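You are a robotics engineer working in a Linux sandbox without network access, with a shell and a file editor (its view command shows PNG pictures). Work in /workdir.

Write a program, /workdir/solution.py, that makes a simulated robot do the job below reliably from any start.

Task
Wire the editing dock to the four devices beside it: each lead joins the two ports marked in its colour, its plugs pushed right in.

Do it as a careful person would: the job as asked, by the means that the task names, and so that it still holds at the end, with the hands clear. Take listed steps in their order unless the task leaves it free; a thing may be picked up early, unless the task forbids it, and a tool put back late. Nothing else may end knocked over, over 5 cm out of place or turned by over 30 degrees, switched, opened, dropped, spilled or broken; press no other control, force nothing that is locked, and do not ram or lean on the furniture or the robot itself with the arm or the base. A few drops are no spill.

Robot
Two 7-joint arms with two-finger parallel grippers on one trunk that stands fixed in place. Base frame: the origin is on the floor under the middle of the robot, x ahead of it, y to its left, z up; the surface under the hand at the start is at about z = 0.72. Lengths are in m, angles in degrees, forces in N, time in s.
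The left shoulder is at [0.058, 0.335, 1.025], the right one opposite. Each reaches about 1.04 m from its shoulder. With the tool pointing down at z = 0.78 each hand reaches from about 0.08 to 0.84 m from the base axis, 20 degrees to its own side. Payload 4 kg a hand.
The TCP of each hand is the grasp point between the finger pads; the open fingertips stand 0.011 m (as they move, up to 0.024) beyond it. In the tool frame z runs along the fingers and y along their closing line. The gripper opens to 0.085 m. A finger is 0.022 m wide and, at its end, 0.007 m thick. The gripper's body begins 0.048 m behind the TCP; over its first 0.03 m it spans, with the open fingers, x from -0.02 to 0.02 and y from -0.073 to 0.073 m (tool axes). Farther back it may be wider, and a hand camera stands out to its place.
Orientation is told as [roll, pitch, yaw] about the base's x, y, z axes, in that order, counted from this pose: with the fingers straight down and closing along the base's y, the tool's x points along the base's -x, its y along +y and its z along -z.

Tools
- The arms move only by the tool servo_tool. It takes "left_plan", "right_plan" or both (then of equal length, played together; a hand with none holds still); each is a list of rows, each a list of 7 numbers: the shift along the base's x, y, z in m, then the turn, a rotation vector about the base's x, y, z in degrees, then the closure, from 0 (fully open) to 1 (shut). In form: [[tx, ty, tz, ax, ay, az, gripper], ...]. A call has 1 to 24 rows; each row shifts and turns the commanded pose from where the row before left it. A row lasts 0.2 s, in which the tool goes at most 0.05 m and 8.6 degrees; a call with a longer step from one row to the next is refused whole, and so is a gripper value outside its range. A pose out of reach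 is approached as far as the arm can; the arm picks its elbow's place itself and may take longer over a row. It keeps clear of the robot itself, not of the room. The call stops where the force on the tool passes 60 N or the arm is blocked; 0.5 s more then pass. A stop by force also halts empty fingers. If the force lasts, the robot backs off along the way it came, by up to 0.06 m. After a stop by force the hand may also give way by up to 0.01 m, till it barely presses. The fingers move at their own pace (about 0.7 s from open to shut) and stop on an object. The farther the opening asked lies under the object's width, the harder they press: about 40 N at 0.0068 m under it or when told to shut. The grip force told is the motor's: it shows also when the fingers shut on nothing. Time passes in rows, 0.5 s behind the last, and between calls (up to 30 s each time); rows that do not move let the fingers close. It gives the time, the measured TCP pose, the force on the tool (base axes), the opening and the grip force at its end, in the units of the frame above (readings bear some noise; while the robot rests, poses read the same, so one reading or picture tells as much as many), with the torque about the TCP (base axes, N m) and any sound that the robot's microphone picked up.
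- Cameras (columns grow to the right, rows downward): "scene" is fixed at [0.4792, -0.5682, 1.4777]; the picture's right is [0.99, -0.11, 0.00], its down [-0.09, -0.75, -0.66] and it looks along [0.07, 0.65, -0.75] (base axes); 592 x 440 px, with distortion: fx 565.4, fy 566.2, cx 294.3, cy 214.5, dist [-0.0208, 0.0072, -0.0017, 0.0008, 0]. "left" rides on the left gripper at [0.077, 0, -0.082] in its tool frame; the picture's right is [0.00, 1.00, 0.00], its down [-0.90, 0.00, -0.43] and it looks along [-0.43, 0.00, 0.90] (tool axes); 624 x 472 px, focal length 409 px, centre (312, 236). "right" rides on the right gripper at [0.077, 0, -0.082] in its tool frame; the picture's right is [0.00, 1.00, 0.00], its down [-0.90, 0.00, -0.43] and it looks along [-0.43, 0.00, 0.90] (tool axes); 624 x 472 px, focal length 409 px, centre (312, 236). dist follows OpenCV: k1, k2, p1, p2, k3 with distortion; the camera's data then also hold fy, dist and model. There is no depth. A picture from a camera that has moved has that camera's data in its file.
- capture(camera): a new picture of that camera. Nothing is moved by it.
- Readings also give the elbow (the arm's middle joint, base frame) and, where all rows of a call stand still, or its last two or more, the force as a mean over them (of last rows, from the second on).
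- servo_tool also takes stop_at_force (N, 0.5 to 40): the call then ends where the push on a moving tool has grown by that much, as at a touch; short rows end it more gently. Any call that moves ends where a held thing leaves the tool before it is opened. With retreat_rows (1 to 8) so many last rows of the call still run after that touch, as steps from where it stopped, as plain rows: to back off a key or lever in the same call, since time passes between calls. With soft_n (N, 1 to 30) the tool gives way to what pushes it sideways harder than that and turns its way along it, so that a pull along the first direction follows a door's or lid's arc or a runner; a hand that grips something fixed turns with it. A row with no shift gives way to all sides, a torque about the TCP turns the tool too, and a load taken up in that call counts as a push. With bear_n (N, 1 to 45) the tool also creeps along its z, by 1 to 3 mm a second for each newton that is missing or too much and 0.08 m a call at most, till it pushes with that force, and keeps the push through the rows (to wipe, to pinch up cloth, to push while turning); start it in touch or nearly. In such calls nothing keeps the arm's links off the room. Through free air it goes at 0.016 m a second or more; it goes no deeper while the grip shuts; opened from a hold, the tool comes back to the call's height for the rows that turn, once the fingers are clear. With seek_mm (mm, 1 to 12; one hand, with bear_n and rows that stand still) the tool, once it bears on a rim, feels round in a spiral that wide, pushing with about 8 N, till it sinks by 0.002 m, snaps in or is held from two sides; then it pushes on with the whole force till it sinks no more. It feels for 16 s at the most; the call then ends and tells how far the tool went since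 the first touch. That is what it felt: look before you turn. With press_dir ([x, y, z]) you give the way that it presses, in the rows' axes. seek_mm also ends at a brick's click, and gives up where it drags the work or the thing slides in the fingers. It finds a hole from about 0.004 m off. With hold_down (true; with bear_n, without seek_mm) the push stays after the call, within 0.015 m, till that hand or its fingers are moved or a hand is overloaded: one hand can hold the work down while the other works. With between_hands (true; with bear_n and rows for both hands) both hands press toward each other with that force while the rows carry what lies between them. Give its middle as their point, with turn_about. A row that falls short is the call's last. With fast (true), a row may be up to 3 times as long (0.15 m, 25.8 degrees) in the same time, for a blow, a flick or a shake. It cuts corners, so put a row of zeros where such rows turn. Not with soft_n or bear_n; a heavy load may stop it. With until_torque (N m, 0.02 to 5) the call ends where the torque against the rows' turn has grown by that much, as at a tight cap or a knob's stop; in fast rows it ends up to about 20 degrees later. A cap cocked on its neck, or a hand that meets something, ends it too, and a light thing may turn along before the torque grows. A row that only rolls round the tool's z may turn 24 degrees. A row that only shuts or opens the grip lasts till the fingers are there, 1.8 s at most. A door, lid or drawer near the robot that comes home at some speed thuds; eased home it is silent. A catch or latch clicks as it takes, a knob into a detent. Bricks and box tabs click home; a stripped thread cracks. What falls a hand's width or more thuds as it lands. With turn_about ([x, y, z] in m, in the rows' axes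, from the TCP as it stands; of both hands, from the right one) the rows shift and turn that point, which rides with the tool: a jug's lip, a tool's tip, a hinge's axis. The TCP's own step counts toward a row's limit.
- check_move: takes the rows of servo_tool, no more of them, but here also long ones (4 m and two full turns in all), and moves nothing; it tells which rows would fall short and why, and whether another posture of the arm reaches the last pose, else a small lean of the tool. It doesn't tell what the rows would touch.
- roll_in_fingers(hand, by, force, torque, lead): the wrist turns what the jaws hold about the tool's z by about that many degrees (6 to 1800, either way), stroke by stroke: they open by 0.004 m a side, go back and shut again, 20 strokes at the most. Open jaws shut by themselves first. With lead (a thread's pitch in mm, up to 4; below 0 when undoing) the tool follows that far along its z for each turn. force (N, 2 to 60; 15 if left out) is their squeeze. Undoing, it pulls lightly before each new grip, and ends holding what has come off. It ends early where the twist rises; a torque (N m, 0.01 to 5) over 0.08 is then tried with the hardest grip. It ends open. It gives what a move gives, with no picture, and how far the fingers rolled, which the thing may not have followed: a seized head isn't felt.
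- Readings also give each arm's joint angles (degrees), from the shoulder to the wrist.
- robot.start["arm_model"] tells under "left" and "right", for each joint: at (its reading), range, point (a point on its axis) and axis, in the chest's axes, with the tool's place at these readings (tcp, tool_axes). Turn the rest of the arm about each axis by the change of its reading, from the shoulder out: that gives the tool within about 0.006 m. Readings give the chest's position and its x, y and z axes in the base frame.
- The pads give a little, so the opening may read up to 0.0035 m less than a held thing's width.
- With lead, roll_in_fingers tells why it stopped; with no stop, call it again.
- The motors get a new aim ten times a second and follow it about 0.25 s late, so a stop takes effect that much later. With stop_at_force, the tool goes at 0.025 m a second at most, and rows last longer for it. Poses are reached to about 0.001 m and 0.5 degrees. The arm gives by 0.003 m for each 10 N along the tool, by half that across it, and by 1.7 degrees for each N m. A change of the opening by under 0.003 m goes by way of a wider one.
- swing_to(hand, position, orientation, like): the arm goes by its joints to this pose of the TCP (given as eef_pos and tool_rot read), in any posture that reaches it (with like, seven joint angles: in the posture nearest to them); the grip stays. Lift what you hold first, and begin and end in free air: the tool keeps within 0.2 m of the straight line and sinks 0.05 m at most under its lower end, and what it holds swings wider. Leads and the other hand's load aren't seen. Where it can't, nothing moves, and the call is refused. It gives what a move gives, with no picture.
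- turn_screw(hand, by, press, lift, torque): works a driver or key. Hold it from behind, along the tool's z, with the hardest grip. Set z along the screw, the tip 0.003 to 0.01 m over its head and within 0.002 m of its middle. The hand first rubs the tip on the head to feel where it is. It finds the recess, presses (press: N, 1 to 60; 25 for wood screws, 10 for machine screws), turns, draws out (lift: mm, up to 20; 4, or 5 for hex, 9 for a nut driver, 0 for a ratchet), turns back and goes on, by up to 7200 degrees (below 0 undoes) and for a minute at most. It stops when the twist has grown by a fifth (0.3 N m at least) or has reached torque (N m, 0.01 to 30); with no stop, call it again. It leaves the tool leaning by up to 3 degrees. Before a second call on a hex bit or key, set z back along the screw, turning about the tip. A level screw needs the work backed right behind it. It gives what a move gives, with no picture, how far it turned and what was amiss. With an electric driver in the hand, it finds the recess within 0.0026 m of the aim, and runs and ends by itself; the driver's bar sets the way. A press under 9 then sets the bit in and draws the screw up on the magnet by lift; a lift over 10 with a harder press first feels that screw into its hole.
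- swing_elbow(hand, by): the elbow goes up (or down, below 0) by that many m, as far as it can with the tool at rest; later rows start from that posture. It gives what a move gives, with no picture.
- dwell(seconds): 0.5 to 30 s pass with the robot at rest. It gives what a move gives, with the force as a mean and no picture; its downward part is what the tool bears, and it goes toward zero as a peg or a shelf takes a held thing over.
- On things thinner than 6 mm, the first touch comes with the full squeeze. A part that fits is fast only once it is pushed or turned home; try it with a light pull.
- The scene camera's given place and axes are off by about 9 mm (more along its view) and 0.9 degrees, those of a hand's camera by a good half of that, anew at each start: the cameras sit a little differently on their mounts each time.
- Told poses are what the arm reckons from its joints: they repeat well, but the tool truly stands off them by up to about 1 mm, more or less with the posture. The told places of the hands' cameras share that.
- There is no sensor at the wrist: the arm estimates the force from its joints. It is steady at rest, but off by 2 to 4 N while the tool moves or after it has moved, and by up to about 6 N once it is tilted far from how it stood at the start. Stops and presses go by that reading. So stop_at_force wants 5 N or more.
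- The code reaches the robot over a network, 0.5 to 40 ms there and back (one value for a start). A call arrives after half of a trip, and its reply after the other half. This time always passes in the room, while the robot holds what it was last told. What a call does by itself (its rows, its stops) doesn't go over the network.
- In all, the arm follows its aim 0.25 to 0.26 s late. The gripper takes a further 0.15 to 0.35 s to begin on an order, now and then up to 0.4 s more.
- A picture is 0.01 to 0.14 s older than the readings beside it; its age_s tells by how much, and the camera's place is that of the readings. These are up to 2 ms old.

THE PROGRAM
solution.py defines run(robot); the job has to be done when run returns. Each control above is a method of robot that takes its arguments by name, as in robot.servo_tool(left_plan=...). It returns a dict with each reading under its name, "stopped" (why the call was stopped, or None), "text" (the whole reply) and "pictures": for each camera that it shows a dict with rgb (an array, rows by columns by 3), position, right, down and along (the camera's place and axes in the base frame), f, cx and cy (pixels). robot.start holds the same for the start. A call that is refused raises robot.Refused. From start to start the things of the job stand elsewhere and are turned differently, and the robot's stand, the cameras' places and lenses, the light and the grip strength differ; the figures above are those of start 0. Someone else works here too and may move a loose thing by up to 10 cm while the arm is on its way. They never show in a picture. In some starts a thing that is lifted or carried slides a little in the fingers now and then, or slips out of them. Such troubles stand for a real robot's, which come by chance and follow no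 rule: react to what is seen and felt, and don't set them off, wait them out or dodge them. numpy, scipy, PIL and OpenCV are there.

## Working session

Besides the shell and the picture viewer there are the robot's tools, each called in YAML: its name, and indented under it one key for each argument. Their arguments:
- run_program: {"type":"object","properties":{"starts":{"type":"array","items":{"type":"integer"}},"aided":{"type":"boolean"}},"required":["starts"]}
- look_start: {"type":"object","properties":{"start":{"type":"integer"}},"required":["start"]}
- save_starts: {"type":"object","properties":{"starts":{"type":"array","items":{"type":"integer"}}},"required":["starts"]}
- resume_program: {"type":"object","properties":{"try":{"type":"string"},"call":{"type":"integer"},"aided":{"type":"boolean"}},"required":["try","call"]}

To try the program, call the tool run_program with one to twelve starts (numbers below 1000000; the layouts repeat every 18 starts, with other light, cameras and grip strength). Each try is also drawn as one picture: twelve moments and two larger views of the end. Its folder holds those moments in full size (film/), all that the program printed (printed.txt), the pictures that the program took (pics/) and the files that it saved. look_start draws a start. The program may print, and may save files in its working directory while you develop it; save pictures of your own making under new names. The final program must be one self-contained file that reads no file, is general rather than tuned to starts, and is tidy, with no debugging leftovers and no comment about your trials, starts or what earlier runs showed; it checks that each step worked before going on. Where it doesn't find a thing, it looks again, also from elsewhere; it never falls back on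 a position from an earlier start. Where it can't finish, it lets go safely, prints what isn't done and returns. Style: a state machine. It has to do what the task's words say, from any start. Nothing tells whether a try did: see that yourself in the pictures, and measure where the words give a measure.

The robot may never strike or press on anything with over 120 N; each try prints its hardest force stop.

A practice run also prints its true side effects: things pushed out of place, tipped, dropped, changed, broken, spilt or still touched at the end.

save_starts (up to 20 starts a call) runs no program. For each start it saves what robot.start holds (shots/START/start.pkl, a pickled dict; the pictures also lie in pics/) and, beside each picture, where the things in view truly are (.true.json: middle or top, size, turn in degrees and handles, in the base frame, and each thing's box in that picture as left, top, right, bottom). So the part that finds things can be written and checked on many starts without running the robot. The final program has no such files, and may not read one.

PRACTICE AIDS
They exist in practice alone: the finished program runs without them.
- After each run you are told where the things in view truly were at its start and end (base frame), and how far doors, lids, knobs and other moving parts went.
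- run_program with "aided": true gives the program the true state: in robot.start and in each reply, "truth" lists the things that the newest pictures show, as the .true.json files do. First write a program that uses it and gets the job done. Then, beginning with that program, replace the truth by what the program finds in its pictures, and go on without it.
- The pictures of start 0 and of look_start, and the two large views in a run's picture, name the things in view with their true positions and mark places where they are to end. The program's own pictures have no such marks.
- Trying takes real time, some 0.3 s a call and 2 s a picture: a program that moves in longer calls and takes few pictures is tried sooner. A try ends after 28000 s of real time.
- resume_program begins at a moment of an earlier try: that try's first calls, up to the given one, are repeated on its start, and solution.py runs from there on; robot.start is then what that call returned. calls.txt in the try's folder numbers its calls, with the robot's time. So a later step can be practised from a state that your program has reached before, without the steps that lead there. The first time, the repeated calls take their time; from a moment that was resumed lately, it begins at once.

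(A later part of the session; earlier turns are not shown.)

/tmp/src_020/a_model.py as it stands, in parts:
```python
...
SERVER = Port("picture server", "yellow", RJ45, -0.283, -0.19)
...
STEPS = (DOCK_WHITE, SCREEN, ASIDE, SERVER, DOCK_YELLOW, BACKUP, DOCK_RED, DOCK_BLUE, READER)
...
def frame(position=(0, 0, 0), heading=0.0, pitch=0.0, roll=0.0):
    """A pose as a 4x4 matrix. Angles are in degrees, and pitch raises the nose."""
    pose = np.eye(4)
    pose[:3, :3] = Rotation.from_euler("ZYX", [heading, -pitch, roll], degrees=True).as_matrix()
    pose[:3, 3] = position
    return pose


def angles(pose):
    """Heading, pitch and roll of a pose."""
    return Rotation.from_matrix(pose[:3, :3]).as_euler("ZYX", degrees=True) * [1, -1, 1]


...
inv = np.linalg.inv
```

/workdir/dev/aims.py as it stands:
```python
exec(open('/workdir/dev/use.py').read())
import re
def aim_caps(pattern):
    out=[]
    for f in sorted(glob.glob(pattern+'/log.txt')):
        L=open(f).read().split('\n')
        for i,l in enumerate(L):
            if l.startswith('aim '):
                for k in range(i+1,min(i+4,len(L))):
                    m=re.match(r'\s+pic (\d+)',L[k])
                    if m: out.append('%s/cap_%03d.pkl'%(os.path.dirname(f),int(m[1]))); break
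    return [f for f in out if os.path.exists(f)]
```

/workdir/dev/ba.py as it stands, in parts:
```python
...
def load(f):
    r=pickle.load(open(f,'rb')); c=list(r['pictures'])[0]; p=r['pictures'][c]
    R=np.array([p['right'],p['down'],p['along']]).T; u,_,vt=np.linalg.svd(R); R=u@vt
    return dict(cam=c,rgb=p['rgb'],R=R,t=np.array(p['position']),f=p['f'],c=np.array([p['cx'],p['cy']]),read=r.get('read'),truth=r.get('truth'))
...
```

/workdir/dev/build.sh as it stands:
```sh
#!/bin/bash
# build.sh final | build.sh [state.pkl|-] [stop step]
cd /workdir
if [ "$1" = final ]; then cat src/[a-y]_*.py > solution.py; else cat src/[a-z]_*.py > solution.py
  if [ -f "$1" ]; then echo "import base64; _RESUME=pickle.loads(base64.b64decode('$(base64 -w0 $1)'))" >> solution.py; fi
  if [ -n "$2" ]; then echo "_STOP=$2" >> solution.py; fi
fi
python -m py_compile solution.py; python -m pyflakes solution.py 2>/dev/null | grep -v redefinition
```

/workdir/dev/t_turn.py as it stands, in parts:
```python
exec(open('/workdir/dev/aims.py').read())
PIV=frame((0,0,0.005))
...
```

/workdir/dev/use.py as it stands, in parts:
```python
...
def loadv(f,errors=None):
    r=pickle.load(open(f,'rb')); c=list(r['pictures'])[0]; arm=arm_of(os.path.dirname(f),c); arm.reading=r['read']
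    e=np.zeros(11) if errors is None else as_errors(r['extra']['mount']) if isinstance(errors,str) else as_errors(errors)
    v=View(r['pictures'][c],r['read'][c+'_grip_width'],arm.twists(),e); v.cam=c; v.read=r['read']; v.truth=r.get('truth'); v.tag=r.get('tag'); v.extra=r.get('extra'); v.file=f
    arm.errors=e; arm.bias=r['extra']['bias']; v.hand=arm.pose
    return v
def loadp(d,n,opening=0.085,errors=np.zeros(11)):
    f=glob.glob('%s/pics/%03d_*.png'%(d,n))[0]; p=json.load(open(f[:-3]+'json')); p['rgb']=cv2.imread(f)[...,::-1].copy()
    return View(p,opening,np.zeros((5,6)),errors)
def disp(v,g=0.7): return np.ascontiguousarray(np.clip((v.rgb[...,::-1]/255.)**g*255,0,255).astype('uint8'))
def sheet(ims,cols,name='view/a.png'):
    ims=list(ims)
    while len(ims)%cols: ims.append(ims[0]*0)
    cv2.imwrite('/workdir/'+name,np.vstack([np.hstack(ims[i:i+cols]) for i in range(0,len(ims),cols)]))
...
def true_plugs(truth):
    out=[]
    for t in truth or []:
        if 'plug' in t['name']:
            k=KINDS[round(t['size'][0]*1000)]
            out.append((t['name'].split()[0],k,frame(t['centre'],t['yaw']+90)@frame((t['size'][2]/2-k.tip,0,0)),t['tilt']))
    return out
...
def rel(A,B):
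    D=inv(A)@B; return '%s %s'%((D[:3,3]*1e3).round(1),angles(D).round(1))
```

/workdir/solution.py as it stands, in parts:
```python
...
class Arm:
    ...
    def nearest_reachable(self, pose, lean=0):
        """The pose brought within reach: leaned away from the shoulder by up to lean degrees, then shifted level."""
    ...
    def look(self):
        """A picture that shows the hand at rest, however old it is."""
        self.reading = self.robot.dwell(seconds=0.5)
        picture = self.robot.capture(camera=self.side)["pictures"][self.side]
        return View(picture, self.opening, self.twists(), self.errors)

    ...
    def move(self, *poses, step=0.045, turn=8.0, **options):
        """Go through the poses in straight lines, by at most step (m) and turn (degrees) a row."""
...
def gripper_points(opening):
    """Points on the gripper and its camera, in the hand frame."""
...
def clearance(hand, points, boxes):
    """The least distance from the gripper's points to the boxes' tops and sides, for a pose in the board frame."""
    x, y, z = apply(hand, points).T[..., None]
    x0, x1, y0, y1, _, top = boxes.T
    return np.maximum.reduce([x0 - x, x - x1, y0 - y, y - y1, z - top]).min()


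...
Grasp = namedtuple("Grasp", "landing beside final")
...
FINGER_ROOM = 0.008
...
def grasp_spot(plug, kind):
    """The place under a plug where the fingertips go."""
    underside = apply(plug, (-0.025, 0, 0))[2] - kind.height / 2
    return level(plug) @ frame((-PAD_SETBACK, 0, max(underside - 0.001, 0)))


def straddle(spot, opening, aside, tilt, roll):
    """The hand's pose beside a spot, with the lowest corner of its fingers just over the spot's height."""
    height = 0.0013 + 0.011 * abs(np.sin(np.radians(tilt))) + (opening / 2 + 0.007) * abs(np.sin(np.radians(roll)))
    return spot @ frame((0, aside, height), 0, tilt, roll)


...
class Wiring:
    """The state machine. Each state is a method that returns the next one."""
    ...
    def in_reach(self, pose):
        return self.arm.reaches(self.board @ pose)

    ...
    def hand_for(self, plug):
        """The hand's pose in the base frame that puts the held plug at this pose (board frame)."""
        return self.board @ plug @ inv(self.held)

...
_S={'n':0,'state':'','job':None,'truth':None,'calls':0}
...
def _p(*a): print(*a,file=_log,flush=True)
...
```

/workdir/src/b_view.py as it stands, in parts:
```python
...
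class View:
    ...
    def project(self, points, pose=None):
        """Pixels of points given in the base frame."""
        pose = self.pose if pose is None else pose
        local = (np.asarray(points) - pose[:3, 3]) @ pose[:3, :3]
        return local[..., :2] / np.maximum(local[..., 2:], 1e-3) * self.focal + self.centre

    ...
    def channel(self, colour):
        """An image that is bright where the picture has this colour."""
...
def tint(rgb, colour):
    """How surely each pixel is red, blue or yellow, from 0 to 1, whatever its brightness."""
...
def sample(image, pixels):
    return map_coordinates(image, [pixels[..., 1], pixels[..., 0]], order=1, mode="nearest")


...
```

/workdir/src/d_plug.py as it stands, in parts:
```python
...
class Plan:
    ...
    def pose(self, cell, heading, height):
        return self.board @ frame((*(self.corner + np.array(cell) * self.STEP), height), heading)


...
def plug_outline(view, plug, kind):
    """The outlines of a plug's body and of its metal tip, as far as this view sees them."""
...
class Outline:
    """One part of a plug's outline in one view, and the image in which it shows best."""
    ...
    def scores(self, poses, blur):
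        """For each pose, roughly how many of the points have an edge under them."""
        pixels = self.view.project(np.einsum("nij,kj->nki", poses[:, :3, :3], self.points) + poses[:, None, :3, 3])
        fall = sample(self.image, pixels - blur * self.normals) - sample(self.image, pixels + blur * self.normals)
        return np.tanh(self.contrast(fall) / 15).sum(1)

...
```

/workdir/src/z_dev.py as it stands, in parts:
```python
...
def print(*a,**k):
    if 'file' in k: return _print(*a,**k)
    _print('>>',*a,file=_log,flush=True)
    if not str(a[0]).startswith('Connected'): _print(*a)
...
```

run_program:
  starts: [5010,5013,5014,5009]
  aided: true

```text
start 5010: the program ran to its end; ended at 584 s after 455 calls; force stops 0; side effects: none; picture: runs/032_start5010/film.png
truly, at the start (base frame, m): red lead middle [0.627, -0.002, 0.733]; red plug middle [0.636, -0.223, 0.736], turned -178.0 degrees; red plug middle [0.618, 0.216, 0.735], turned 2.0 degrees; blue lead middle [0.555, -0.005, 0.733]; blue plug middle [0.564, -0.226, 0.736], turned -178.0 degrees; blue plug middle [0.547, 0.213, 0.735], turned 2.0 degrees; white lead middle [0.666, -0.062, 0.734]; white plug middle [0.657, 0.156, 0.736], turned 2.0 degrees; white plug middle [0.674, -0.28, 0.736], turned -178.0 degrees; yellow lead middle [0.594, -0.065, 0.734]; yellow plug middle [0.585, 0.158, 0.737], turned 2.0 degrees; yellow plug middle [0.602, -0.287, 0.737], turned -178.0 degrees; dock board middle [0.67, -0.032, 0.788], turned -88.0 degrees
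truly, at the end (base frame, m): red lead middle [0.582, 0.147, 0.747]; red plug middle [0.692, 0.04, 0.763], turned -88.0 degrees; red plug middle [0.684, 0.244, 0.763], turned -88.0 degrees; blue lead middle [0.579, 0.062, 0.745]; blue plug middle [0.694, -0.007, 0.763], turned -88.0 degrees; blue plug middle [0.688, 0.137, 0.762], turned -88.0 degrees; white lead middle [0.585, -0.129, 0.746]; white plug middle [0.695, -0.054, 0.763], turned -88.0 degrees; white plug middle [0.701, -0.203, 0.763], turned -87.0 degrees; yellow lead middle [0.596, -0.209, 0.747]; yellow plug middle [0.701, -0.101, 0.763], turned -88.0 degrees; yellow plug middle [0.709, -0.313, 0.763], turned -88.0 degrees
All four leads are connected.

start 5013: the program ran to its end; ended at 633 s after 486 calls; force stops 0; side effects: none; picture: runs/032_start5013/film.png
truly, at the start (base frame, m): red lead middle [0.641, 0.004, 0.733]; red plug middle [0.638, -0.216, 0.736], turned 179.0 degrees; red plug middle [0.643, 0.222, 0.735], turned -1.0 degrees; blue lead middle [0.569, 0.005, 0.733]; blue plug middle [0.566, -0.216, 0.736], turned 179.0 degrees; blue plug middle [0.571, 0.223, 0.735], turned -1.0 degrees; white lead middle [0.676, -0.057, 0.734]; white plug middle [0.678, 0.161, 0.736], turned -1.0 degrees; white plug middle [0.674, -0.276, 0.736], turned 179.0 degrees; yellow lead middle [0.604, -0.056, 0.734]; yellow plug middle [0.606, 0.166, 0.737], turned -1.0 degrees; yellow plug middle [0.602, -0.279, 0.737], turned 179.0 degrees; dock board middle [0.682, -0.027, 0.788], turned -91.0 degrees
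truly, at the end (base frame, m): red lead middle [0.603, 0.155, 0.747]; red plug middle [0.707, 0.043, 0.763], turned -91.0 degrees; red plug middle [0.709, 0.247, 0.762], turned -91.0 degrees; blue lead middle [0.595, 0.071, 0.745]; blue plug middle [0.707, -0.004, 0.762], turned -90.0 degrees; blue plug middle [0.708, 0.14, 0.763], turned -91.0 degrees; white lead middle [0.593, -0.116, 0.746]; white plug middle [0.705, -0.051, 0.763], turned -91.0 degrees; white plug middle [0.704, -0.199, 0.763], turned -91.0 degrees; yellow lead middle [0.599, -0.198, 0.746]; yellow plug middle [0.709, -0.098, 0.763], turned -91.0 degrees; yellow plug middle [0.707, -0.31, 0.763], turned -91.0 degrees
All four leads are connected.

start 5014: the program ran to its end; ended at 678 s after 528 calls; force stops 0; side effects: none; picture: runs/032_start5014/film.png
truly, at the start (base frame, m): red lead middle [0.634, 0.057, 0.733]; red plug middle [0.64, -0.164, 0.736], turned -178.0 degrees; red plug middle [0.629, 0.275, 0.735], turned 1.0 degrees; blue lead middle [0.562, 0.055, 0.733]; blue plug middle [0.568, -0.165, 0.736], turned -178.0 degrees; blue plug middle [0.557, 0.273, 0.735], turned 1.0 degrees; white lead middle [0.672, -0.003, 0.734]; white plug middle [0.666, 0.215, 0.736], turned 2.0 degrees; white plug middle [0.678, -0.222, 0.736], turned -179.0 degrees; yellow lead middle [0.6, -0.005, 0.734]; yellow plug middle [0.594, 0.217, 0.737], turned 2.0 degrees; yellow plug middle [0.606, -0.228, 0.737], turned -178.0 degrees; dock board middle [0.677, 0.027, 0.788], turned -89.0 degrees
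truly, at the end (base frame, m): red lead middle [0.591, 0.205, 0.747]; red plug middle [0.7, 0.098, 0.763], turned -89.0 degrees; red plug middle [0.694, 0.302, 0.763], turned -89.0 degrees; blue lead middle [0.589, 0.129, 0.746]; blue plug middle [0.701, 0.051, 0.763], turned -88.0 degrees; blue plug middle [0.697, 0.195, 0.762], turned -89.0 degrees; white lead middle [0.594, -0.073, 0.753]; white plug middle [0.701, 0.004, 0.762], turned -90.0 degrees; white plug middle [0.705, -0.144, 0.763], turned -88.0 degrees; yellow lead middle [0.602, -0.143, 0.745]; yellow plug middle [0.706, -0.043, 0.763], turned -89.0 degrees; yellow plug middle [0.712, -0.255, 0.763], turned -89.0 degrees
The plug for the dock (yellow) has slid in the fingers.
All four leads are connected.

start 5009: the program ran to its end; ended at 601 s after 469 calls; force stops 0; side effects: none; picture: runs/032_start5009/film.png
truly, at the start (base frame, m): red lead middle [0.427, 0.453, 0.733]; red plug middle [0.584, 0.298, 0.736], turned -135.0 degrees; red plug middle [0.273, 0.607, 0.735], turned 45.0 degrees; blue lead middle [0.377, 0.402, 0.733]; blue plug middle [0.533, 0.247, 0.736], turned -135.0 degrees; blue plug middle [0.222, 0.556, 0.735], turned 45.0 degrees; white lead middle [0.496, 0.436, 0.734]; white plug middle [0.341, 0.59, 0.736], turned 45.0 degrees; white plug middle [0.651, 0.282, 0.736], turned -135.0 degrees; yellow lead middle [0.445, 0.385, 0.734]; yellow plug middle [0.287, 0.542, 0.737], turned 45.0 degrees; yellow plug middle [0.603, 0.228, 0.737], turned -135.0 degrees; dock board middle [0.479, 0.461, 0.788], turned -45.0 degrees
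truly, at the end (base frame, m): red lead middle [0.293, 0.534, 0.747]; red plug middle [0.446, 0.528, 0.763], turned -45.0 degrees; red plug middle [0.301, 0.672, 0.763], turned -44.0 degrees; blue lead middle [0.345, 0.474, 0.746]; blue plug middle [0.479, 0.495, 0.763], turned -45.0 degrees; blue plug middle [0.377, 0.597, 0.763], turned -45.0 degrees; white lead middle [0.48, 0.336, 0.746]; white plug middle [0.512, 0.461, 0.763], turned -45.0 degrees; white plug middle [0.618, 0.357, 0.762], turned -45.0 degrees; yellow lead middle [0.544, 0.282, 0.746]; yellow plug middle [0.548, 0.431, 0.763], turned -45.0 degrees; yellow plug middle [0.699, 0.282, 0.763], turned -45.0 degrees; dock board middle [0.479, 0.461, 0.788], turned -45.0 degrees
aim: stopped in row 3 (left hand): the held thing left the tool; the commanded pose is now the measured one
All four leads are connected.
```

```bash
cd /workdir; for d in runs/032_*; do echo "$d $(grep -E '^INJECT|^=====' $d/log.txt | sed -e 's/=====//' -e 's/ try /#/' | tr '\n' ' ')"; awk '/===== card reader try 1/,/^(take|tug)/' $d/log.txt | grep -E 'USB-C 2|^take|^tug' | sed -e 's/moved.*//' | tr '\n' ' '; echo; done
python - <<'E'
exec(open('/workdir/dev/aims.py').read())
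ims=[[],[]]
for f in sorted(glob.glob('runs/032_*/cap_*.pkl')):
    r=pickle.load(open(f,'rb'))
    if r['tag'].startswith('turned'):
        v=loadv(f,'own'); im=cv2.resize(disp(v,0.6)[240:440,262:362],None,fx=1.35,fy=1.35,interpolation=cv2.INTER_CUBIC)
        cv2.putText(im,'%.0f'%(angles(v.extra['held'])[1]+15),(3,18),0,0.6,(0,255,0),2); ims[r['tag']=='turned-85'].append(im)
print(len(ims[0]))
sheet(ims[0][:10]+ims[1][:10]+ims[0][10:20]+ims[1][10:20],10)
E
```

```text
runs/032_start5009  dock (white)#1  preview screen#1  place aside#1  picture server#1 INJECT -20  picture server#2  picture server#3  dock (yellow)#1 INJECT 45  dock (yellow)#2  backup unit#1 INJECT 45  backup unit#2  dock (red)#1 INJECT 25  dock (red)#2  dock (blue)#1 INJECT 25  dock (blue)#2  card reader#1 
   fit blue USB-C 2 seen 1.00 at [-87.3 208.2   4.4] [26.  -0.8  0.1]  take left t=555 c=433 slide -0 aside -8 tilt 15 roll 5 [ -73  -62 -124] 
runs/032_start5010  dock (white)#1  preview screen#1  place aside#1  picture server#1 INJECT 20  picture server#2  dock (yellow)#1  backup unit#1 INJECT 30  backup unit#2  dock (red)#1  dock (blue)#1 INJECT 45  dock (blue)#2  card reader#1 INJECT 25  card reader#2 
   fit blue USB-C 2 seen 0.92 at [-91.1 211.1   4. ] [29.3 -0.5  0.3]  take left t=517 c=397 slide -0 aside -0 tilt -10 roll 0 [-69 -82 -77] 
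runs/032_start5013  dock (white)#1  preview screen#1  place aside#1  picture server#1 INJECT 35  picture server#2  dock (yellow)#1 INJECT 20  dock (yellow)#2  backup unit#1 INJECT 20  backup unit#2  dock (red)#1  dock (blue)#1 INJECT 30  dock (blue)#2  card reader#1 INJECT 30  card reader#2 
   fit blue USB-C 2 seen 1.00 at [-94.2 210.9   5.1] [27.1 -1.1  0.1]  take left t=565 c=426 slide -0 aside 0 tilt -15 roll 0 [-65 -89 -62] 
runs/032_start5014  dock (white)#1  preview screen#1  place aside#1  picture server#1 INJECT 40  picture server#2  dock (yellow)#1 INJECT 40  dock (yellow)#2  dock (yellow)#3  backup unit#1 INJECT -20  backup unit#2  dock (red)#1  dock (blue)#1 INJECT 45  dock (blue)#2  card reader#1 INJECT 45  card reader#2 
   fit blue USB-C 2 seen 0.99 at [-102.7  215.2    4. ] [33.2 -0.4  0.3]  take left t=603 c=464 slide 0 aside 0 tilt -30 roll -0 [ -73 -104  -56] 
19
```

View /workdir/view/a.png

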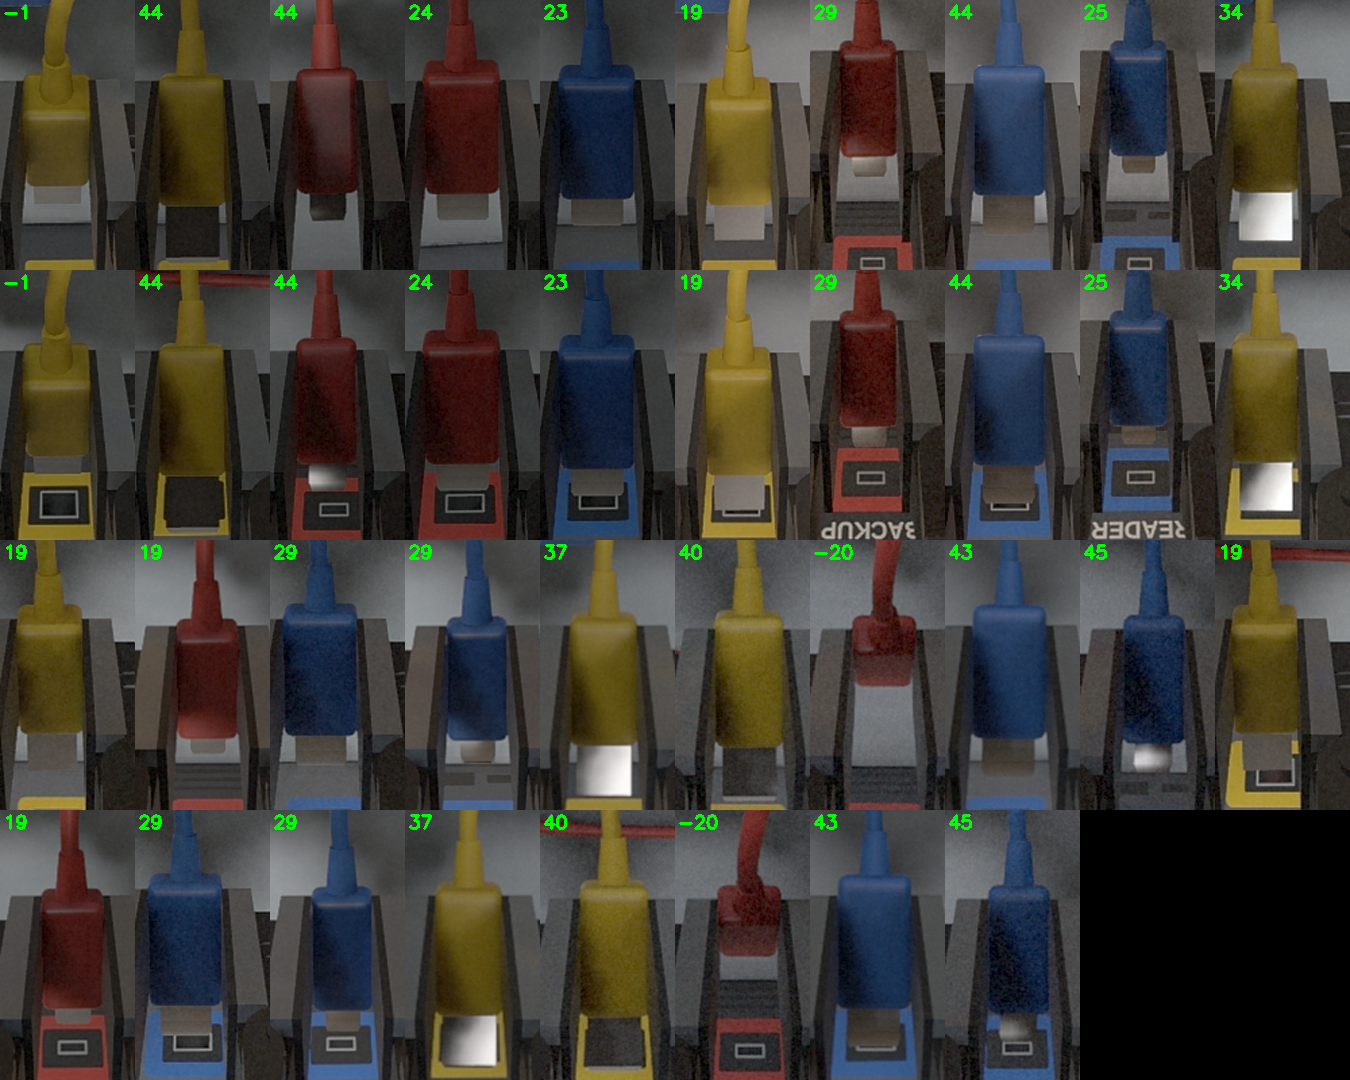

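```bash
cd /workdir; cat > dev/t_turn.py <<'E'
exec(open('/workdir/dev/aims.py').read())
def samples():
    out=[]
    for f in aim_caps('runs/02[24]_*')+aim_caps('runs/019_*')+aim_caps('runs/017_*'):
        try: v=loadv(f,'own')
        except Exception as e: continue
        out.append((f,v,STEPS[v.extra['port']],v.hand,v.extra['held'],0,'near'))
    for f in sorted(glob.glob('runs/032_*/cap_*.pkl')+glob.glob('runs/033_*/cap_*.pkl')):
        tag=pickle.load(open(f,'rb'))['tag']
        if tag[:5] in('turne','level','aim'):
            v=loadv(f,'own'); port=STEPS[v.extra['port']]; held=v.extra['held']; turn=angles(held)[1]+15 if tag[0]=='t' else 0
            if tag[0]=='t': held=frame((0.0175,0,port.kind.height/2-0.0095),0,-15)
            if tag=='aim' and (inv(v.extra['board'])@v.hand)[2,3]>0.1: continue
            out.append((f,v,port,v.hand,held,turn,'far' if '135' in tag else 'near'))
    ref=loadv('runs/024_start5005/cap_025.pkl','own'); ch=inv(ref.pose)@ref.hand; held=ref.extra['held']
    for n in (152,163,166,177):
        v=loadp('runs/023_start5005',n,0.015); out.append((str(n),v,SERVER,v.pose@ch,held,45,'near'))
    return out
E
cat > dev/t_turn2.py <<'E'
exec(open('/workdir/dev/t_turn.py').read())
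import collections
PIV=frame((0,0,0.003))
TURNS=np.arange(-20,61,5); SL=np.arange(-0.005,0.0051,0.00025)
def table(view,hand,held,colour,kind):
    T=[]
    for turn in TURNS:
        plug=hand@PIV@frame(pitch=turn)@inv(PIV)@held
        poses=np.array([frame(s*(hand[:3,:3]@(0.7,0,0.7)))@plug for s in SL])
        body,tip=plug_outline(view,plug,kind)
        cross=lambda r:r[abs(r[:,1,1])>0.9]
        body,tip=cross(body),cross(tip) if len(tip) else tip
        parts=[(body[body[:,0,0]<-kind.length/2],colour),(body[body[:,0,0]>-kind.length/2],colour),(tip[tip[:,0,0]>kind.tip/2] if len(tip) else tip,'white')]
        T.append([Outline(view,plug,r,c).scores(poses,2)/len(r) if len(r) else 0*SL for r,c in parts])
    return np.array(T)
by=collections.defaultdict(list)
for f,v,port,hand,held,true,where in samples():
    T=table(v,hand,held,port.colour,port.kind)
    S=(T*np.array([1,1,0.7])[:,None]).sum(1)-(SL/0.005)**2*0.3
    s=S.max(1); near=s[abs(TURNS)<=5].max(); far=s[TURNS>=20].max()
    if abs(true)>5: print(f[9:],where,port.colour,port.kind.name,'true %.0f'%true,'near %.2f far %.2f at'%(near,far),TURNS[s.argmax()],'slide %.1f'%(SL[S[s.argmax()].argmax()]*1e3), 'diff %.2f'%(far-near))
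    else: by[port.colour,where].append((round(float(far-near),2),f[5:],int(TURNS[s.argmax()])))
for k,v in by.items(): v.sort(reverse=True); print(k,len(v),'median %.2f'%np.median([a[0] for a in v]),v[:3],collections.Counter(a[2] for a in v))
E
python dev/t_turn2.py
```

```text
start5009/cap_043.pkl far yellow RJ45 true 44 near 1.46 far 2.22 at 30 slide -0.2 diff 0.76
start5009/cap_044.pkl near yellow RJ45 true 44 near 1.47 far 2.30 at 45 slide -1.5 diff 0.84
start5009/cap_054.pkl far red USB-C true 44 near 1.03 far 2.08 at 35 slide -2.0 diff 1.05
start5009/cap_055.pkl near red USB-C true 44 near 0.99 far 2.24 at 30 slide -1.7 diff 1.25
start5009/cap_066.pkl far red USB-A true 24 near 1.29 far 1.87 at 25 slide -1.7 diff 0.58
start5009/cap_067.pkl near red USB-A true 24 near 1.15 far 1.88 at 30 slide -2.0 diff 0.73
start5009/cap_077.pkl far blue USB-A true 23 near 1.16 far 2.05 at 25 slide -0.2 diff 0.89
start5009/cap_078.pkl near blue USB-A true 23 near 1.25 far 2.06 at 25 slide -0.5 diff 0.81
start5010/cap_034.pkl far yellow RJ45 true 19 near 1.25 far 2.66 at 40 slide -0.5 diff 1.41
start5010/cap_035.pkl near yellow RJ45 true 19 near 1.51 far 2.66 at 30 slide 0.3 diff 1.15
start5010/cap_052.pkl far red USB-C true 29 near 1.34 far 2.50 at 30 slide -1.5 diff 1.15
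start5010/cap_053.pkl near red USB-C true 29 near 1.10 far 2.25 at 25 slide -0.7 diff 1.16
start5010/cap_070.pkl far blue USB-A true 44 near 1.20 far 2.26 at 35 slide -1.5 diff 1.06
start5010/cap_071.pkl near blue USB-A true 44 near 1.15 far 2.51 at 35 slide -1.7 diff 1.36
start5010/cap_082.pkl far blue USB-C true 25 near 1.34 far 2.58 at 25 slide -1.0 diff 1.24
start5010/cap_083.pkl near blue USB-C true 25 near 1.28 far 2.37 at 30 slide -1.5 diff 1.09
start5013/cap_035.pkl far yellow RJ45 true 34 near 1.60 far 2.44 at 30 slide -2.5 diff 0.84
start5013/cap_036.pkl near yellow RJ45 true 34 near 1.59 far 2.44 at 30 slide -2.2 diff 0.85
start5013/cap_047.pkl far yellow RJ45 true 19 near 1.42 far 2.32 at 55 slide -3.0 diff 0.90
start5013/cap_048.pkl near yellow RJ45 true 19 near 1.48 far 2.29 at 20 slide -1.2 diff 0.81
start5013/cap_058.pkl far red USB-C true 19 near 0.91 far 2.49 at 30 slide -0.5 diff 1.58
start5013/cap_059.pkl near red USB-C true 19 near 0.84 far 2.46 at 25 slide 0.3 diff 1.62
start5013/cap_077.pkl far blue USB-A true 29 near 1.34 far 1.95 at 30 slide -1.0 diff 0.61
start5013/cap_078.pkl near blue USB-A true 29 near 1.34 far 2.45 at 30 slide -1.0 diff 1.11
start5013/cap_088.pkl far blue USB-C true 29 near 1.04 far 2.39 at 30 slide -0.2 diff 1.35
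start5013/cap_089.pkl near blue USB-C true 29 near 1.00 far 1.99 at 30 slide -0.7 diff 1.00
start5014/cap_035.pkl far yellow RJ45 true 37 near 1.64 far 2.52 at 30 slide -0.2 diff 0.88
start5014/cap_036.pkl near yellow RJ45 true 37 near 1.57 far 2.39 at 30 slide -0.7 diff 0.81
start5014/cap_047.pkl far yellow RJ45 true 40 near 1.31 far 2.41 at 30 slide -2.2 diff 1.10
start5014/cap_048.pkl near yellow RJ45 true 40 near 1.46 far 2.41 at 30 slide -2.0 diff 0.95
start5014/cap_064.pkl far red USB-C true -20 near 1.14 far 1.64 at -20 slide -2.0 diff 0.50
start5014/cap_065.pkl near red USB-C true -20 near 1.18 far 1.49 at -20 slide -2.5 diff 0.31
start5014/cap_083.pkl far blue USB-A true 43 near 1.18 far 2.19 at 35 slide -1.2 diff 1.01
start5014/cap_084.pkl near blue USB-A true 43 near 1.14 far 2.15 at 35 slide -1.2 diff 1.01
start5014/cap_095.pkl far blue USB-C true 45 near 1.04 far 2.41 at 30 slide -1.2 diff 1.37
start5014/cap_096.pkl near blue USB-C true 45 near 1.17 far 1.82 at 30 slide -1.2 diff 0.66
 near yellow RJ45 true 45 near 1.47 far 1.76 at 20 slide -1.2 diff 0.30
 near yellow RJ45 true 45 near 1.32 far 1.99 at 15 slide -0.5 diff 0.66
 near yellow RJ45 true 45 near 1.29 far 1.76 at 15 slide -0.5 diff 0.47
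 near yellow RJ45 true 45 near 1.25 far 1.70 at 55 slide -1.0 diff 0.45
('white', 'near') 76 median -0.08 [(0.66, '019_start1999/cap_018.pkl', 40), (0.5, '017_start37/cap_018.pkl', 20), (0.48, '019_start1010/cap_019.pkl', 55)] Counter({0: 42, 40: 7, 45: 6, 55: 3, 60: 3, 10: 3, 35: 3, 20: 2, 30: 2, 5: 2, 50: 1, 25: 1, 15: 1})
('yellow', 'near') 78 median -0.66 [(0.35, '032_start5014/cap_053.pkl', 25), (0.11, '032_start5009/cap_032.pkl', 40), (0.1, '032_start5009/cap_037.pkl', 45)] Counter({0: 64, 5: 8, 45: 2, 10: 2, 25: 1, 40: 1})
('red', 'near') 78 median -0.85 [(0.21, '032_start5009/cap_072.pkl', 45), (-0.3, '019_start2010/cap_051.pkl', 0), (-0.31, '019_start1008/cap_043.pkl', 0)] Counter({0: 68, 5: 9, 45: 1})
('blue', 'near') 76 median -0.81 [(-0.13, '017_start37/cap_054.pkl', 0), (-0.21, '022_start3013/cap_054.pkl', 0), (-0.33, '032_start5009/cap_089.pkl', 0)] Counter({0: 72, 5: 4})
('white', 'far') 8 median 0.34 [(0.75, '032_start5014/cap_019.pkl', 40), (0.55, '032_start5009/cap_012.pkl', 40), (0.48, '032_start5013/cap_019.pkl', 50)] Counter({40: 2, 50: 1, 55: 1, 15: 1, 45: 1, 35: 1, 10: 1})
('yellow', 'far') 10 median -0.65 [(0.24, '032_start5014/cap_052.pkl', 20), (-0.16, '032_start5010/cap_046.pkl', 0), (-0.3, '032_start5009/cap_048.pkl', 0)] Counter({0: 9, 20: 1})
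('red', 'far') 8 median -0.77 [(-0.54, '032_start5010/cap_064.pkl', 0), (-0.56, '032_start5014/cap_076.pkl', 0), (-0.65, '032_start5014/cap_069.pkl', 0)] Counter({0: 8})
('blue', 'far') 8 median -0.67 [(-0.14, '032_start5014/cap_100.pkl', 0), (-0.37, '032_start5013/cap_093.pkl', 0), (-0.53, '032_start5010/cap_075.pkl', 0)] Counter({0: 8})
```

```bash
cd /workdir; cat > dev/exp_turn_white.py <<'E'

# ---- experiment: pictures of white plugs that are held at a wrong tilt
_count={}; _now=[0]
_take=Wiring.take; _aim=Wiring.aim
def _take2(self):
    k=STEPS.index(self.port); n=_count[k]=_count.get(k,0)+1; _now[0]=0
    if n in(2,3):
        turn=((45,25),(35,50))[k][n-2]
        opening=self.port.kind.width+FINGER_ROOM; spot=grasp_spot(self.plug,self.port.kind)
        pose=straddle(spot,opening,0,15-turn,0)
        if not (self.grasp.landing-self.grasp.final).any() and self.in_reach(pose) and clearance(pose,gripper_points(opening),self.boxes)>0.003:
            _now[0]=turn; self.grasp=Grasp(pose,pose,pose); _p('INJECT',turn)
            self.arm.move(self.arm.nearest_reachable(self.board@pose@frame((0,0,0.06))))
    return _take(self)
def _aim2(self):
    arm,port=self.arm,self.port; k=STEPS.index(port)
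    nominal=frame((0.0175,0,-0.0035),0,-15)
    if _count[k]<4:
        for x,z in((-0.135,0.056),(-0.085,0.05)):
            arm.move(arm.nearest_reachable(self.board@frame((x,port.y,z))@inv(nominal),15),step=0.02,turn=6); _S['state']=('turned%d' if _now[0] else 'level%d')%(x*1000); arm.look()
        arm.move(arm.nearest_reachable(self.hand_for(frame((-0.12,port.y,0.05))),15),step=0.02,turn=6)
        return self.set_down
    return _aim(self) if k==0 else None
_take2.__name__='take'; _aim2.__name__='aim'
Wiring.take=_take2; Wiring.aim=_aim2
E
bash dev/build.sh -; cat dev/exp_turn_white.py >> solution.py
python - <<'E'
exec(open('/workdir/dev/aims.py').read())
ims=[]
for f in ('032_start5014/cap_052','032_start5014/cap_053','032_start5009/cap_032','032_start5009/cap_037','032_start5009/cap_072'):
    v=loadv('runs/'+f+'.pkl','own'); ims.append(cv2.resize(disp(v,0.6)[240:440,252:372],None,fx=2,fy=2,interpolation=cv2.INTER_CUBIC))
    port=STEPS[v.extra['port']]; P=v.hand@v.extra['held']
    t=min(true_plugs(v.truth),key=lambda t:np.linalg.norm(t[2][:3,3]-P[:3,3])); print(f,v.tag,rel(P,t[2]),t[3],angles(P))
sheet(ims,5)
E
```

```text
032_start5014/cap_052 level-135 [9.1 2.7 1.6] [ 5.3  0.2 -0. ] 94 [ 1.6972 -0.1521  0.0104]
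032_start5014/cap_053 aim [9.  2.7 1.6] [ 4.9 -0.3  0.2] 94 [ 1.1273  0.3555 -0.1694]
032_start5009/cap_032 turned-85 [-1.1 -0.1  2.4] [-0.5  1.   0.4] 90 [45.5301 -0.9623 -0.3503]
032_start5009/cap_037 aim [0.3 0.  1.2] [-0.3 -0.1  0.1] 91 [45.2629  0.0495 -0.1286]
032_start5009/cap_072 aim [-0.8  0.8  1.7] [ 0.6 -0.2  0.1] 91 [45.4249  0.1989 -0.0687]
```

run_program:
  starts: [5011,5012,5015]
  aided: true

```text
start 5011: the program ran to its end; ended at 320 s after 248 calls; force stops 0; side effects: white lead b is still touched; picture: runs/033_start5011/film.png
truly, at the start (base frame, m): red lead middle [0.644, 0.059, 0.733]; red plug middle [0.635, -0.162, 0.736], turned 178.0 degrees; red plug middle [0.654, 0.277, 0.735], turned -2.0 degrees; blue lead middle [0.573, 0.062, 0.733]; blue plug middle [0.563, -0.159, 0.736], turned 178.0 degrees; blue plug middle [0.582, 0.28, 0.735], turned -2.0 degrees; white lead middle [0.678, -0.004, 0.734]; white plug middle [0.687, 0.215, 0.736], turned -2.0 degrees; white plug middle [0.669, -0.222, 0.736], turned 178.0 degrees; yellow lead middle [0.606, -0.001, 0.734]; yellow plug middle [0.615, 0.222, 0.737], turned -2.0 degrees; yellow plug middle [0.597, -0.223, 0.737], turned 178.0 degrees; dock board middle [0.685, 0.026, 0.788], turned -92.0 degrees
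truly, at the end (base frame, m): red lead middle [0.639, 0.056, 0.733]; red plug middle [0.611, -0.162, 0.736], turned 171.0 degrees; red plug middle [0.653, 0.274, 0.735], turned -2.0 degrees; blue lead middle [0.569, 0.054, 0.733]; blue plug middle [0.563, -0.167, 0.736], turned 179.0 degrees; blue plug middle [0.581, 0.272, 0.735], turned -2.0 degrees; white lead middle [0.547, -0.036, 0.744]; white plug middle [0.708, 0.001, 0.762], turned -93.0 degrees; white plug middle [0.586, -0.143, 0.769], turned -101.0 degrees; yellow lead middle [0.606, 0.0, 0.734]; yellow plug middle [0.615, 0.222, 0.737], turned -2.0 degrees; yellow plug middle [0.597, -0.222, 0.737], turned 178.0 degrees; dock board middle [0.685, 0.026, 0.788], turned -92.0 degrees
The fingers missed the plug for the preview screen.
take: stopped in row 8 (right hand): the force on the tool changed by as much as was asked; the commanded pose now lies on the row's line, as far along as the tool got

start 5012: the program ran to its end; ended at 335 s after 261 calls; force stops 0; side effects: white lead b is still touched; picture: runs/033_start5012/film.png
truly, at the start (base frame, m): red lead middle [0.631, -0.015, 0.733]; red plug middle [0.636, -0.236, 0.736], turned -179.0 degrees; red plug middle [0.626, 0.203, 0.735], turned 1.0 degrees; blue lead middle [0.559, -0.017, 0.733]; blue plug middle [0.564, -0.237, 0.736], turned -179.0 degrees; blue plug middle [0.554, 0.201, 0.735], turned 1.0 degrees; white lead middle [0.668, -0.075, 0.734]; white plug middle [0.663, 0.143, 0.736], turned 1.0 degrees; white plug middle [0.673, -0.294, 0.736], turned -179.0 degrees; yellow lead middle [0.596, -0.077, 0.734]; yellow plug middle [0.591, 0.146, 0.737], turned 1.0 degrees; yellow plug middle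 [0.601, -0.299, 0.737], turned -179.0 degrees; dock board middle [0.674, -0.045, 0.788], turned -89.0 degrees
truly, at the end (base frame, m): red lead middle [0.631, -0.023, 0.733]; red plug middle [0.64, -0.244, 0.736], turned -176.0 degrees; blue lead middle [0.564, -0.026, 0.733]; blue plug middle [0.592, -0.245, 0.736], turned -168.0 degrees; white lead middle [0.548, -0.111, 0.747]; white plug middle [0.698, -0.068, 0.763], turned -89.0 degrees; white plug middle [0.61, -0.209, 0.775], turned -99.0 degrees; yellow lead middle [0.609, -0.075, 0.734]; yellow plug middle [0.607, -0.294, 0.737], turned 167.0 degrees; dock board middle [0.674, -0.045, 0.788], turned -89.0 degrees
The fingers missed the plug for the preview screen.

start 5015: the program ran to its end; ended at 367 s after 299 calls; force stops 0; side effects: white lead b is still touched; picture: runs/033_start5015/film.png
truly, at the start (base frame, m): red lead middle [0.622, -0.016, 0.733]; red plug middle [0.622, -0.237, 0.736], turned 180.0 degrees; red plug middle [0.623, 0.202, 0.735], turned 0.0 degrees; blue lead middle [0.55, -0.016, 0.733]; blue plug middle [0.55, -0.237, 0.736], turned 180.0 degrees; blue plug middle [0.551, 0.202, 0.735], turned 0.0 degrees; white lead middle [0.658, -0.077, 0.734]; white plug middle [0.659, 0.141, 0.736], turned 0.0 degrees; white plug middle [0.658, -0.296, 0.736], turned 180.0 degrees; yellow lead middle [0.586, -0.077, 0.734]; yellow plug middle [0.587, 0.145, 0.737], turned 0.0 degrees; yellow plug middle [0.586, -0.3, 0.737], turned 180.0 degrees; dock board middle [0.664, -0.047, 0.788], turned -90.0 degrees
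truly, at the end (base frame, m): red lead middle [0.619, -0.023, 0.733]; red plug middle [0.605, -0.243, 0.736], turned 175.0 degrees; blue lead middle [0.549, -0.014, 0.733]; blue plug middle [0.549, -0.235, 0.736], turned -180.0 degrees; white lead middle [0.528, -0.105, 0.747]; white plug middle [0.688, -0.071, 0.763], turned -90.0 degrees; white plug middle [0.57, -0.209, 0.768], turned -103.0 degrees; yellow lead middle [0.594, -0.077, 0.734]; yellow plug middle [0.586, -0.299, 0.737], turned 177.0 degrees; dock board middle [0.664, -0.047, 0.788], turned -90.0 degrees
insert: the pose is out of reach
The fingers missed the plug for the preview screen.
The fingers missed the plug for the preview screen.
```

View /workdir/view/a.png

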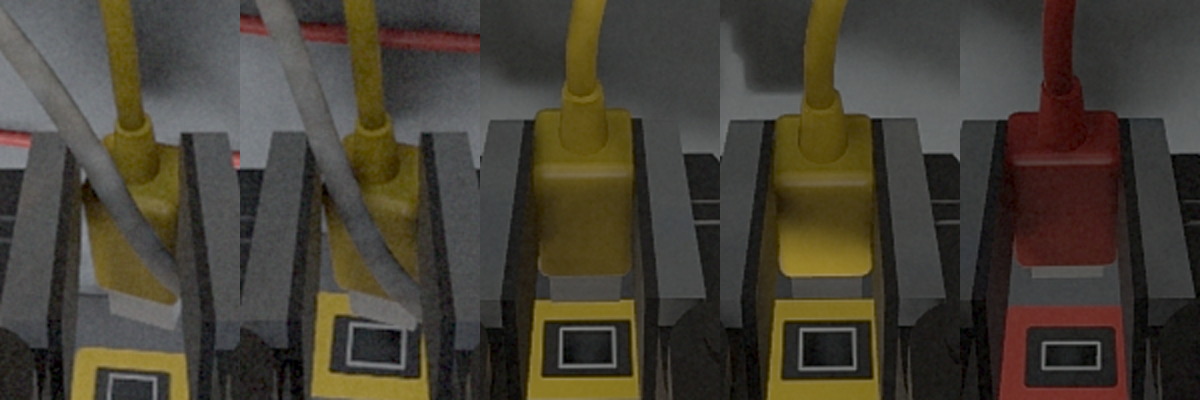

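```bash
cd /workdir; cat > dev/t_turn2.py <<'E'
exec(open('/workdir/dev/t_turn.py').read())
import collections
PIV=frame((0,0,0.003))
TURNS=np.arange(-20,61,5); SL=np.arange(-0.004,0.0041,0.00025)
def table(view,hand,held,colour,kind):
    T=[]; grey=np.log(view.channel('white')+6)
    img=grey if colour=='white' else tint(view.rgb,colour)
    for turn in TURNS:
        plug=hand@PIV@frame(pitch=turn)@inv(PIV)@held
        poses=np.array([frame(s*(hand[:3,:3]@(0.7,0,0.7)))@plug for s in SL])
        body,tip=plug_outline(view,plug,kind)
        cross=lambda r:r[abs(r[:,1,1])>0.9]
        b,t=cross(body),cross(tip) if len(tip) else tip
        parts=[(b[b[:,0,0]<-kind.length/2],img),(b[b[:,0,0]>-kind.length/2],img),(t[t[:,0,0]>kind.tip/2] if len(t) else t,grey)]
        row=[]
        for r,im in parts:
            if not len(r): row.append(np.zeros((len(SL),3))); continue
            o=Outline(view,plug,r,colour)
            px=view.project(np.einsum("nij,kj->nki", poses[:, :3, :3], o.points) + poses[:, None, :3, 3])
            fall=sample(im,px-2*o.normals)-sample(im,px+2*o.normals)
            row.append(np.c_[fall.mean(1),abs(fall).mean(1),abs(fall).min(1)])
        T.append(row)
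    return np.array(T)
out=[(f,port.colour,port.kind.name,true,where,table(v,hand,held,port.colour,port.kind)) for f,v,port,hand,held,true,where in samples()]
pickle.dump(out,open('/tmp/turn.pkl','wb'))
ims=[]
for f,v,port,hand,held,true,where in samples():
    if port.colour=='white' and '033_' in f and where=='near':
        im=cv2.resize(disp(v,0.6)[230:440,257:367],None,fx=1.25,fy=1.25,interpolation=cv2.INTER_CUBIC); cv2.putText(im,'%.0f'%true,(3,18),0,0.6,(0,255,0),2); ims.append(im)
sheet(ims[:20],10)
E
python dev/t_turn2.py; cat > dev/t_turn3.py <<'E'
import pickle,numpy as np,collections
TURNS=np.arange(-20,61,5); SL=np.arange(-0.004,0.0041,0.00025)
D=pickle.load(open('/tmp/turn.pkl','rb'))
for wt,sc in((0.5,0.3),(0.5,0.15),(1,0.15)):
  by=collections.defaultdict(list); print('--',wt,sc)
  for f,colour,kind,true,where,T in D:
    if 'start5014/cap_05' in f or where=='far': continue
    if colour=='white': S=np.tanh(T[:,0,:,1]/sc)+np.tanh(T[:,1,:,1]/sc)
    else: S=np.tanh(T[:,0,:,0]/0.5)+np.tanh(T[:,1,:,0]/0.5)
    S=S+wt*np.tanh(T[:,2,:,1]/sc)-(SL/0.004)**2*0.2
    s=S.max(1); near=s[abs(TURNS)<=10].max(); far=s[abs(TURNS)>10].max()
    by[colour=='white',abs(true)>5].append((round(float(far-near),2),int(true),int(TURNS[s.argmax()])))
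  for k,v in sorted(by.items()):
    v.sort(reverse=not k[1]); print(k,len(v),v if k[1] else v[:6])
E
python dev/t_turn3.py
```

```text
-- 0.5 0.3
(False, False) 230 [(0.03, 0, 45), (0.0, 0, 45), (-0.01, 0, 0), (-0.01, 0, 0), (-0.04, 0, 5), (-0.05, 0, 0)]
(False, np.True_) 22 [(-0.43, 45, 10), (-0.28, 45, 10), (-0.03, 45, 10), (-0.02, 45, 10), (0.03, 34, 15), (0.41, 24, 25), (0.47, 40, 25), (0.56, -20, -20), (0.65, 44, 30), (0.79, 29, 25), (0.85, 43, 60), (0.89, 24, 25), (0.89, 29, 30), (0.89, 37, 50), (0.94, 44, 30), (0.97, 18, 25), (0.98, 28, 30), (1.0, 42, 35), (1.03, 23, 25), (1.07, 18, 25), (1.2, 19, 20), (1.27, 44, 35)]
(True, False) 91 [(0.65, 0, 55), (0.47, 0, 60), (0.44, 0, 60), (0.41, 0, 55), (0.4, 0, 55), (0.4, 0, 45)]
(True, np.True_) 3 [(0.58, 23, 50), (0.62, 22, 25), (0.76, 35, 35)]
-- 0.5 0.15
(False, False) 230 [(0.0, 0, 45), (-0.01, 0, 0), (-0.02, 0, 0), (-0.05, 0, 5), (-0.08, 0, 0), (-0.09, 0, 0)]
(False, np.True_) 22 [(-0.48, 45, 10), (-0.31, 45, 10), (-0.04, 45, 10), (-0.03, 45, 10), (-0.01, 34, 10), (0.36, 40, 25), (0.38, 24, 25), (0.41, -20, -20), (0.57, 44, 30), (0.74, 29, 25), (0.84, 24, 25), (0.84, 43, 60), (0.89, 37, 50), (0.91, 29, 25), (0.92, 42, 30), (0.93, 44, 30), (0.96, 18, 25), (0.97, 28, 25), (0.98, 18, 25), (0.98, 23, 25), (1.07, 19, 20), (1.13, 44, 35)]
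(True, False) 91 [(0.29, 0, 55), (0.21, 0, 45), (0.15, 0, 60), (0.13, 0, 60), (0.1, 0, 45), (0.09, 0, 30)]
(True, np.True_) 3 [(0.34, 23, 55), (0.44, 22, 50), (0.52, 35, 30)]
-- 1 0.15
(False, False) 230 [(0.06, 0, 30), (0.0, 0, 45), (-0.01, 0, 0), (-0.02, 0, 0), (-0.05, 0, 5), (-0.08, 0, 0)]
(False, np.True_) 22 [(-0.3, 45, -5), (-0.11, 45, 10), (-0.09, 45, 10), (-0.05, 45, 10), (0.06, 34, 45), (0.15, -20, 45), (0.47, 40, 25), (0.49, 24, 25), (0.6, 44, 30), (0.84, 43, 60), (0.89, 37, 50), (0.9, 29, 25), (0.91, 29, 30), (0.93, 44, 30), (0.96, 18, 25), (0.96, 42, 35), (0.97, 28, 25), (0.99, 18, 25), (0.99, 23, 25), (0.99, 24, 25), (1.13, 19, 20), (1.23, 44, 35)]
(True, False) 91 [(0.58, 0, 55), (0.29, 0, 45), (0.16, 0, 60), (0.14, 0, 60), (0.1, 0, 45), (0.1, 0, 30)]
(True, np.True_) 3 [(0.51, 23, 55), (0.53, 35, 30), (0.61, 22, 50)]
```

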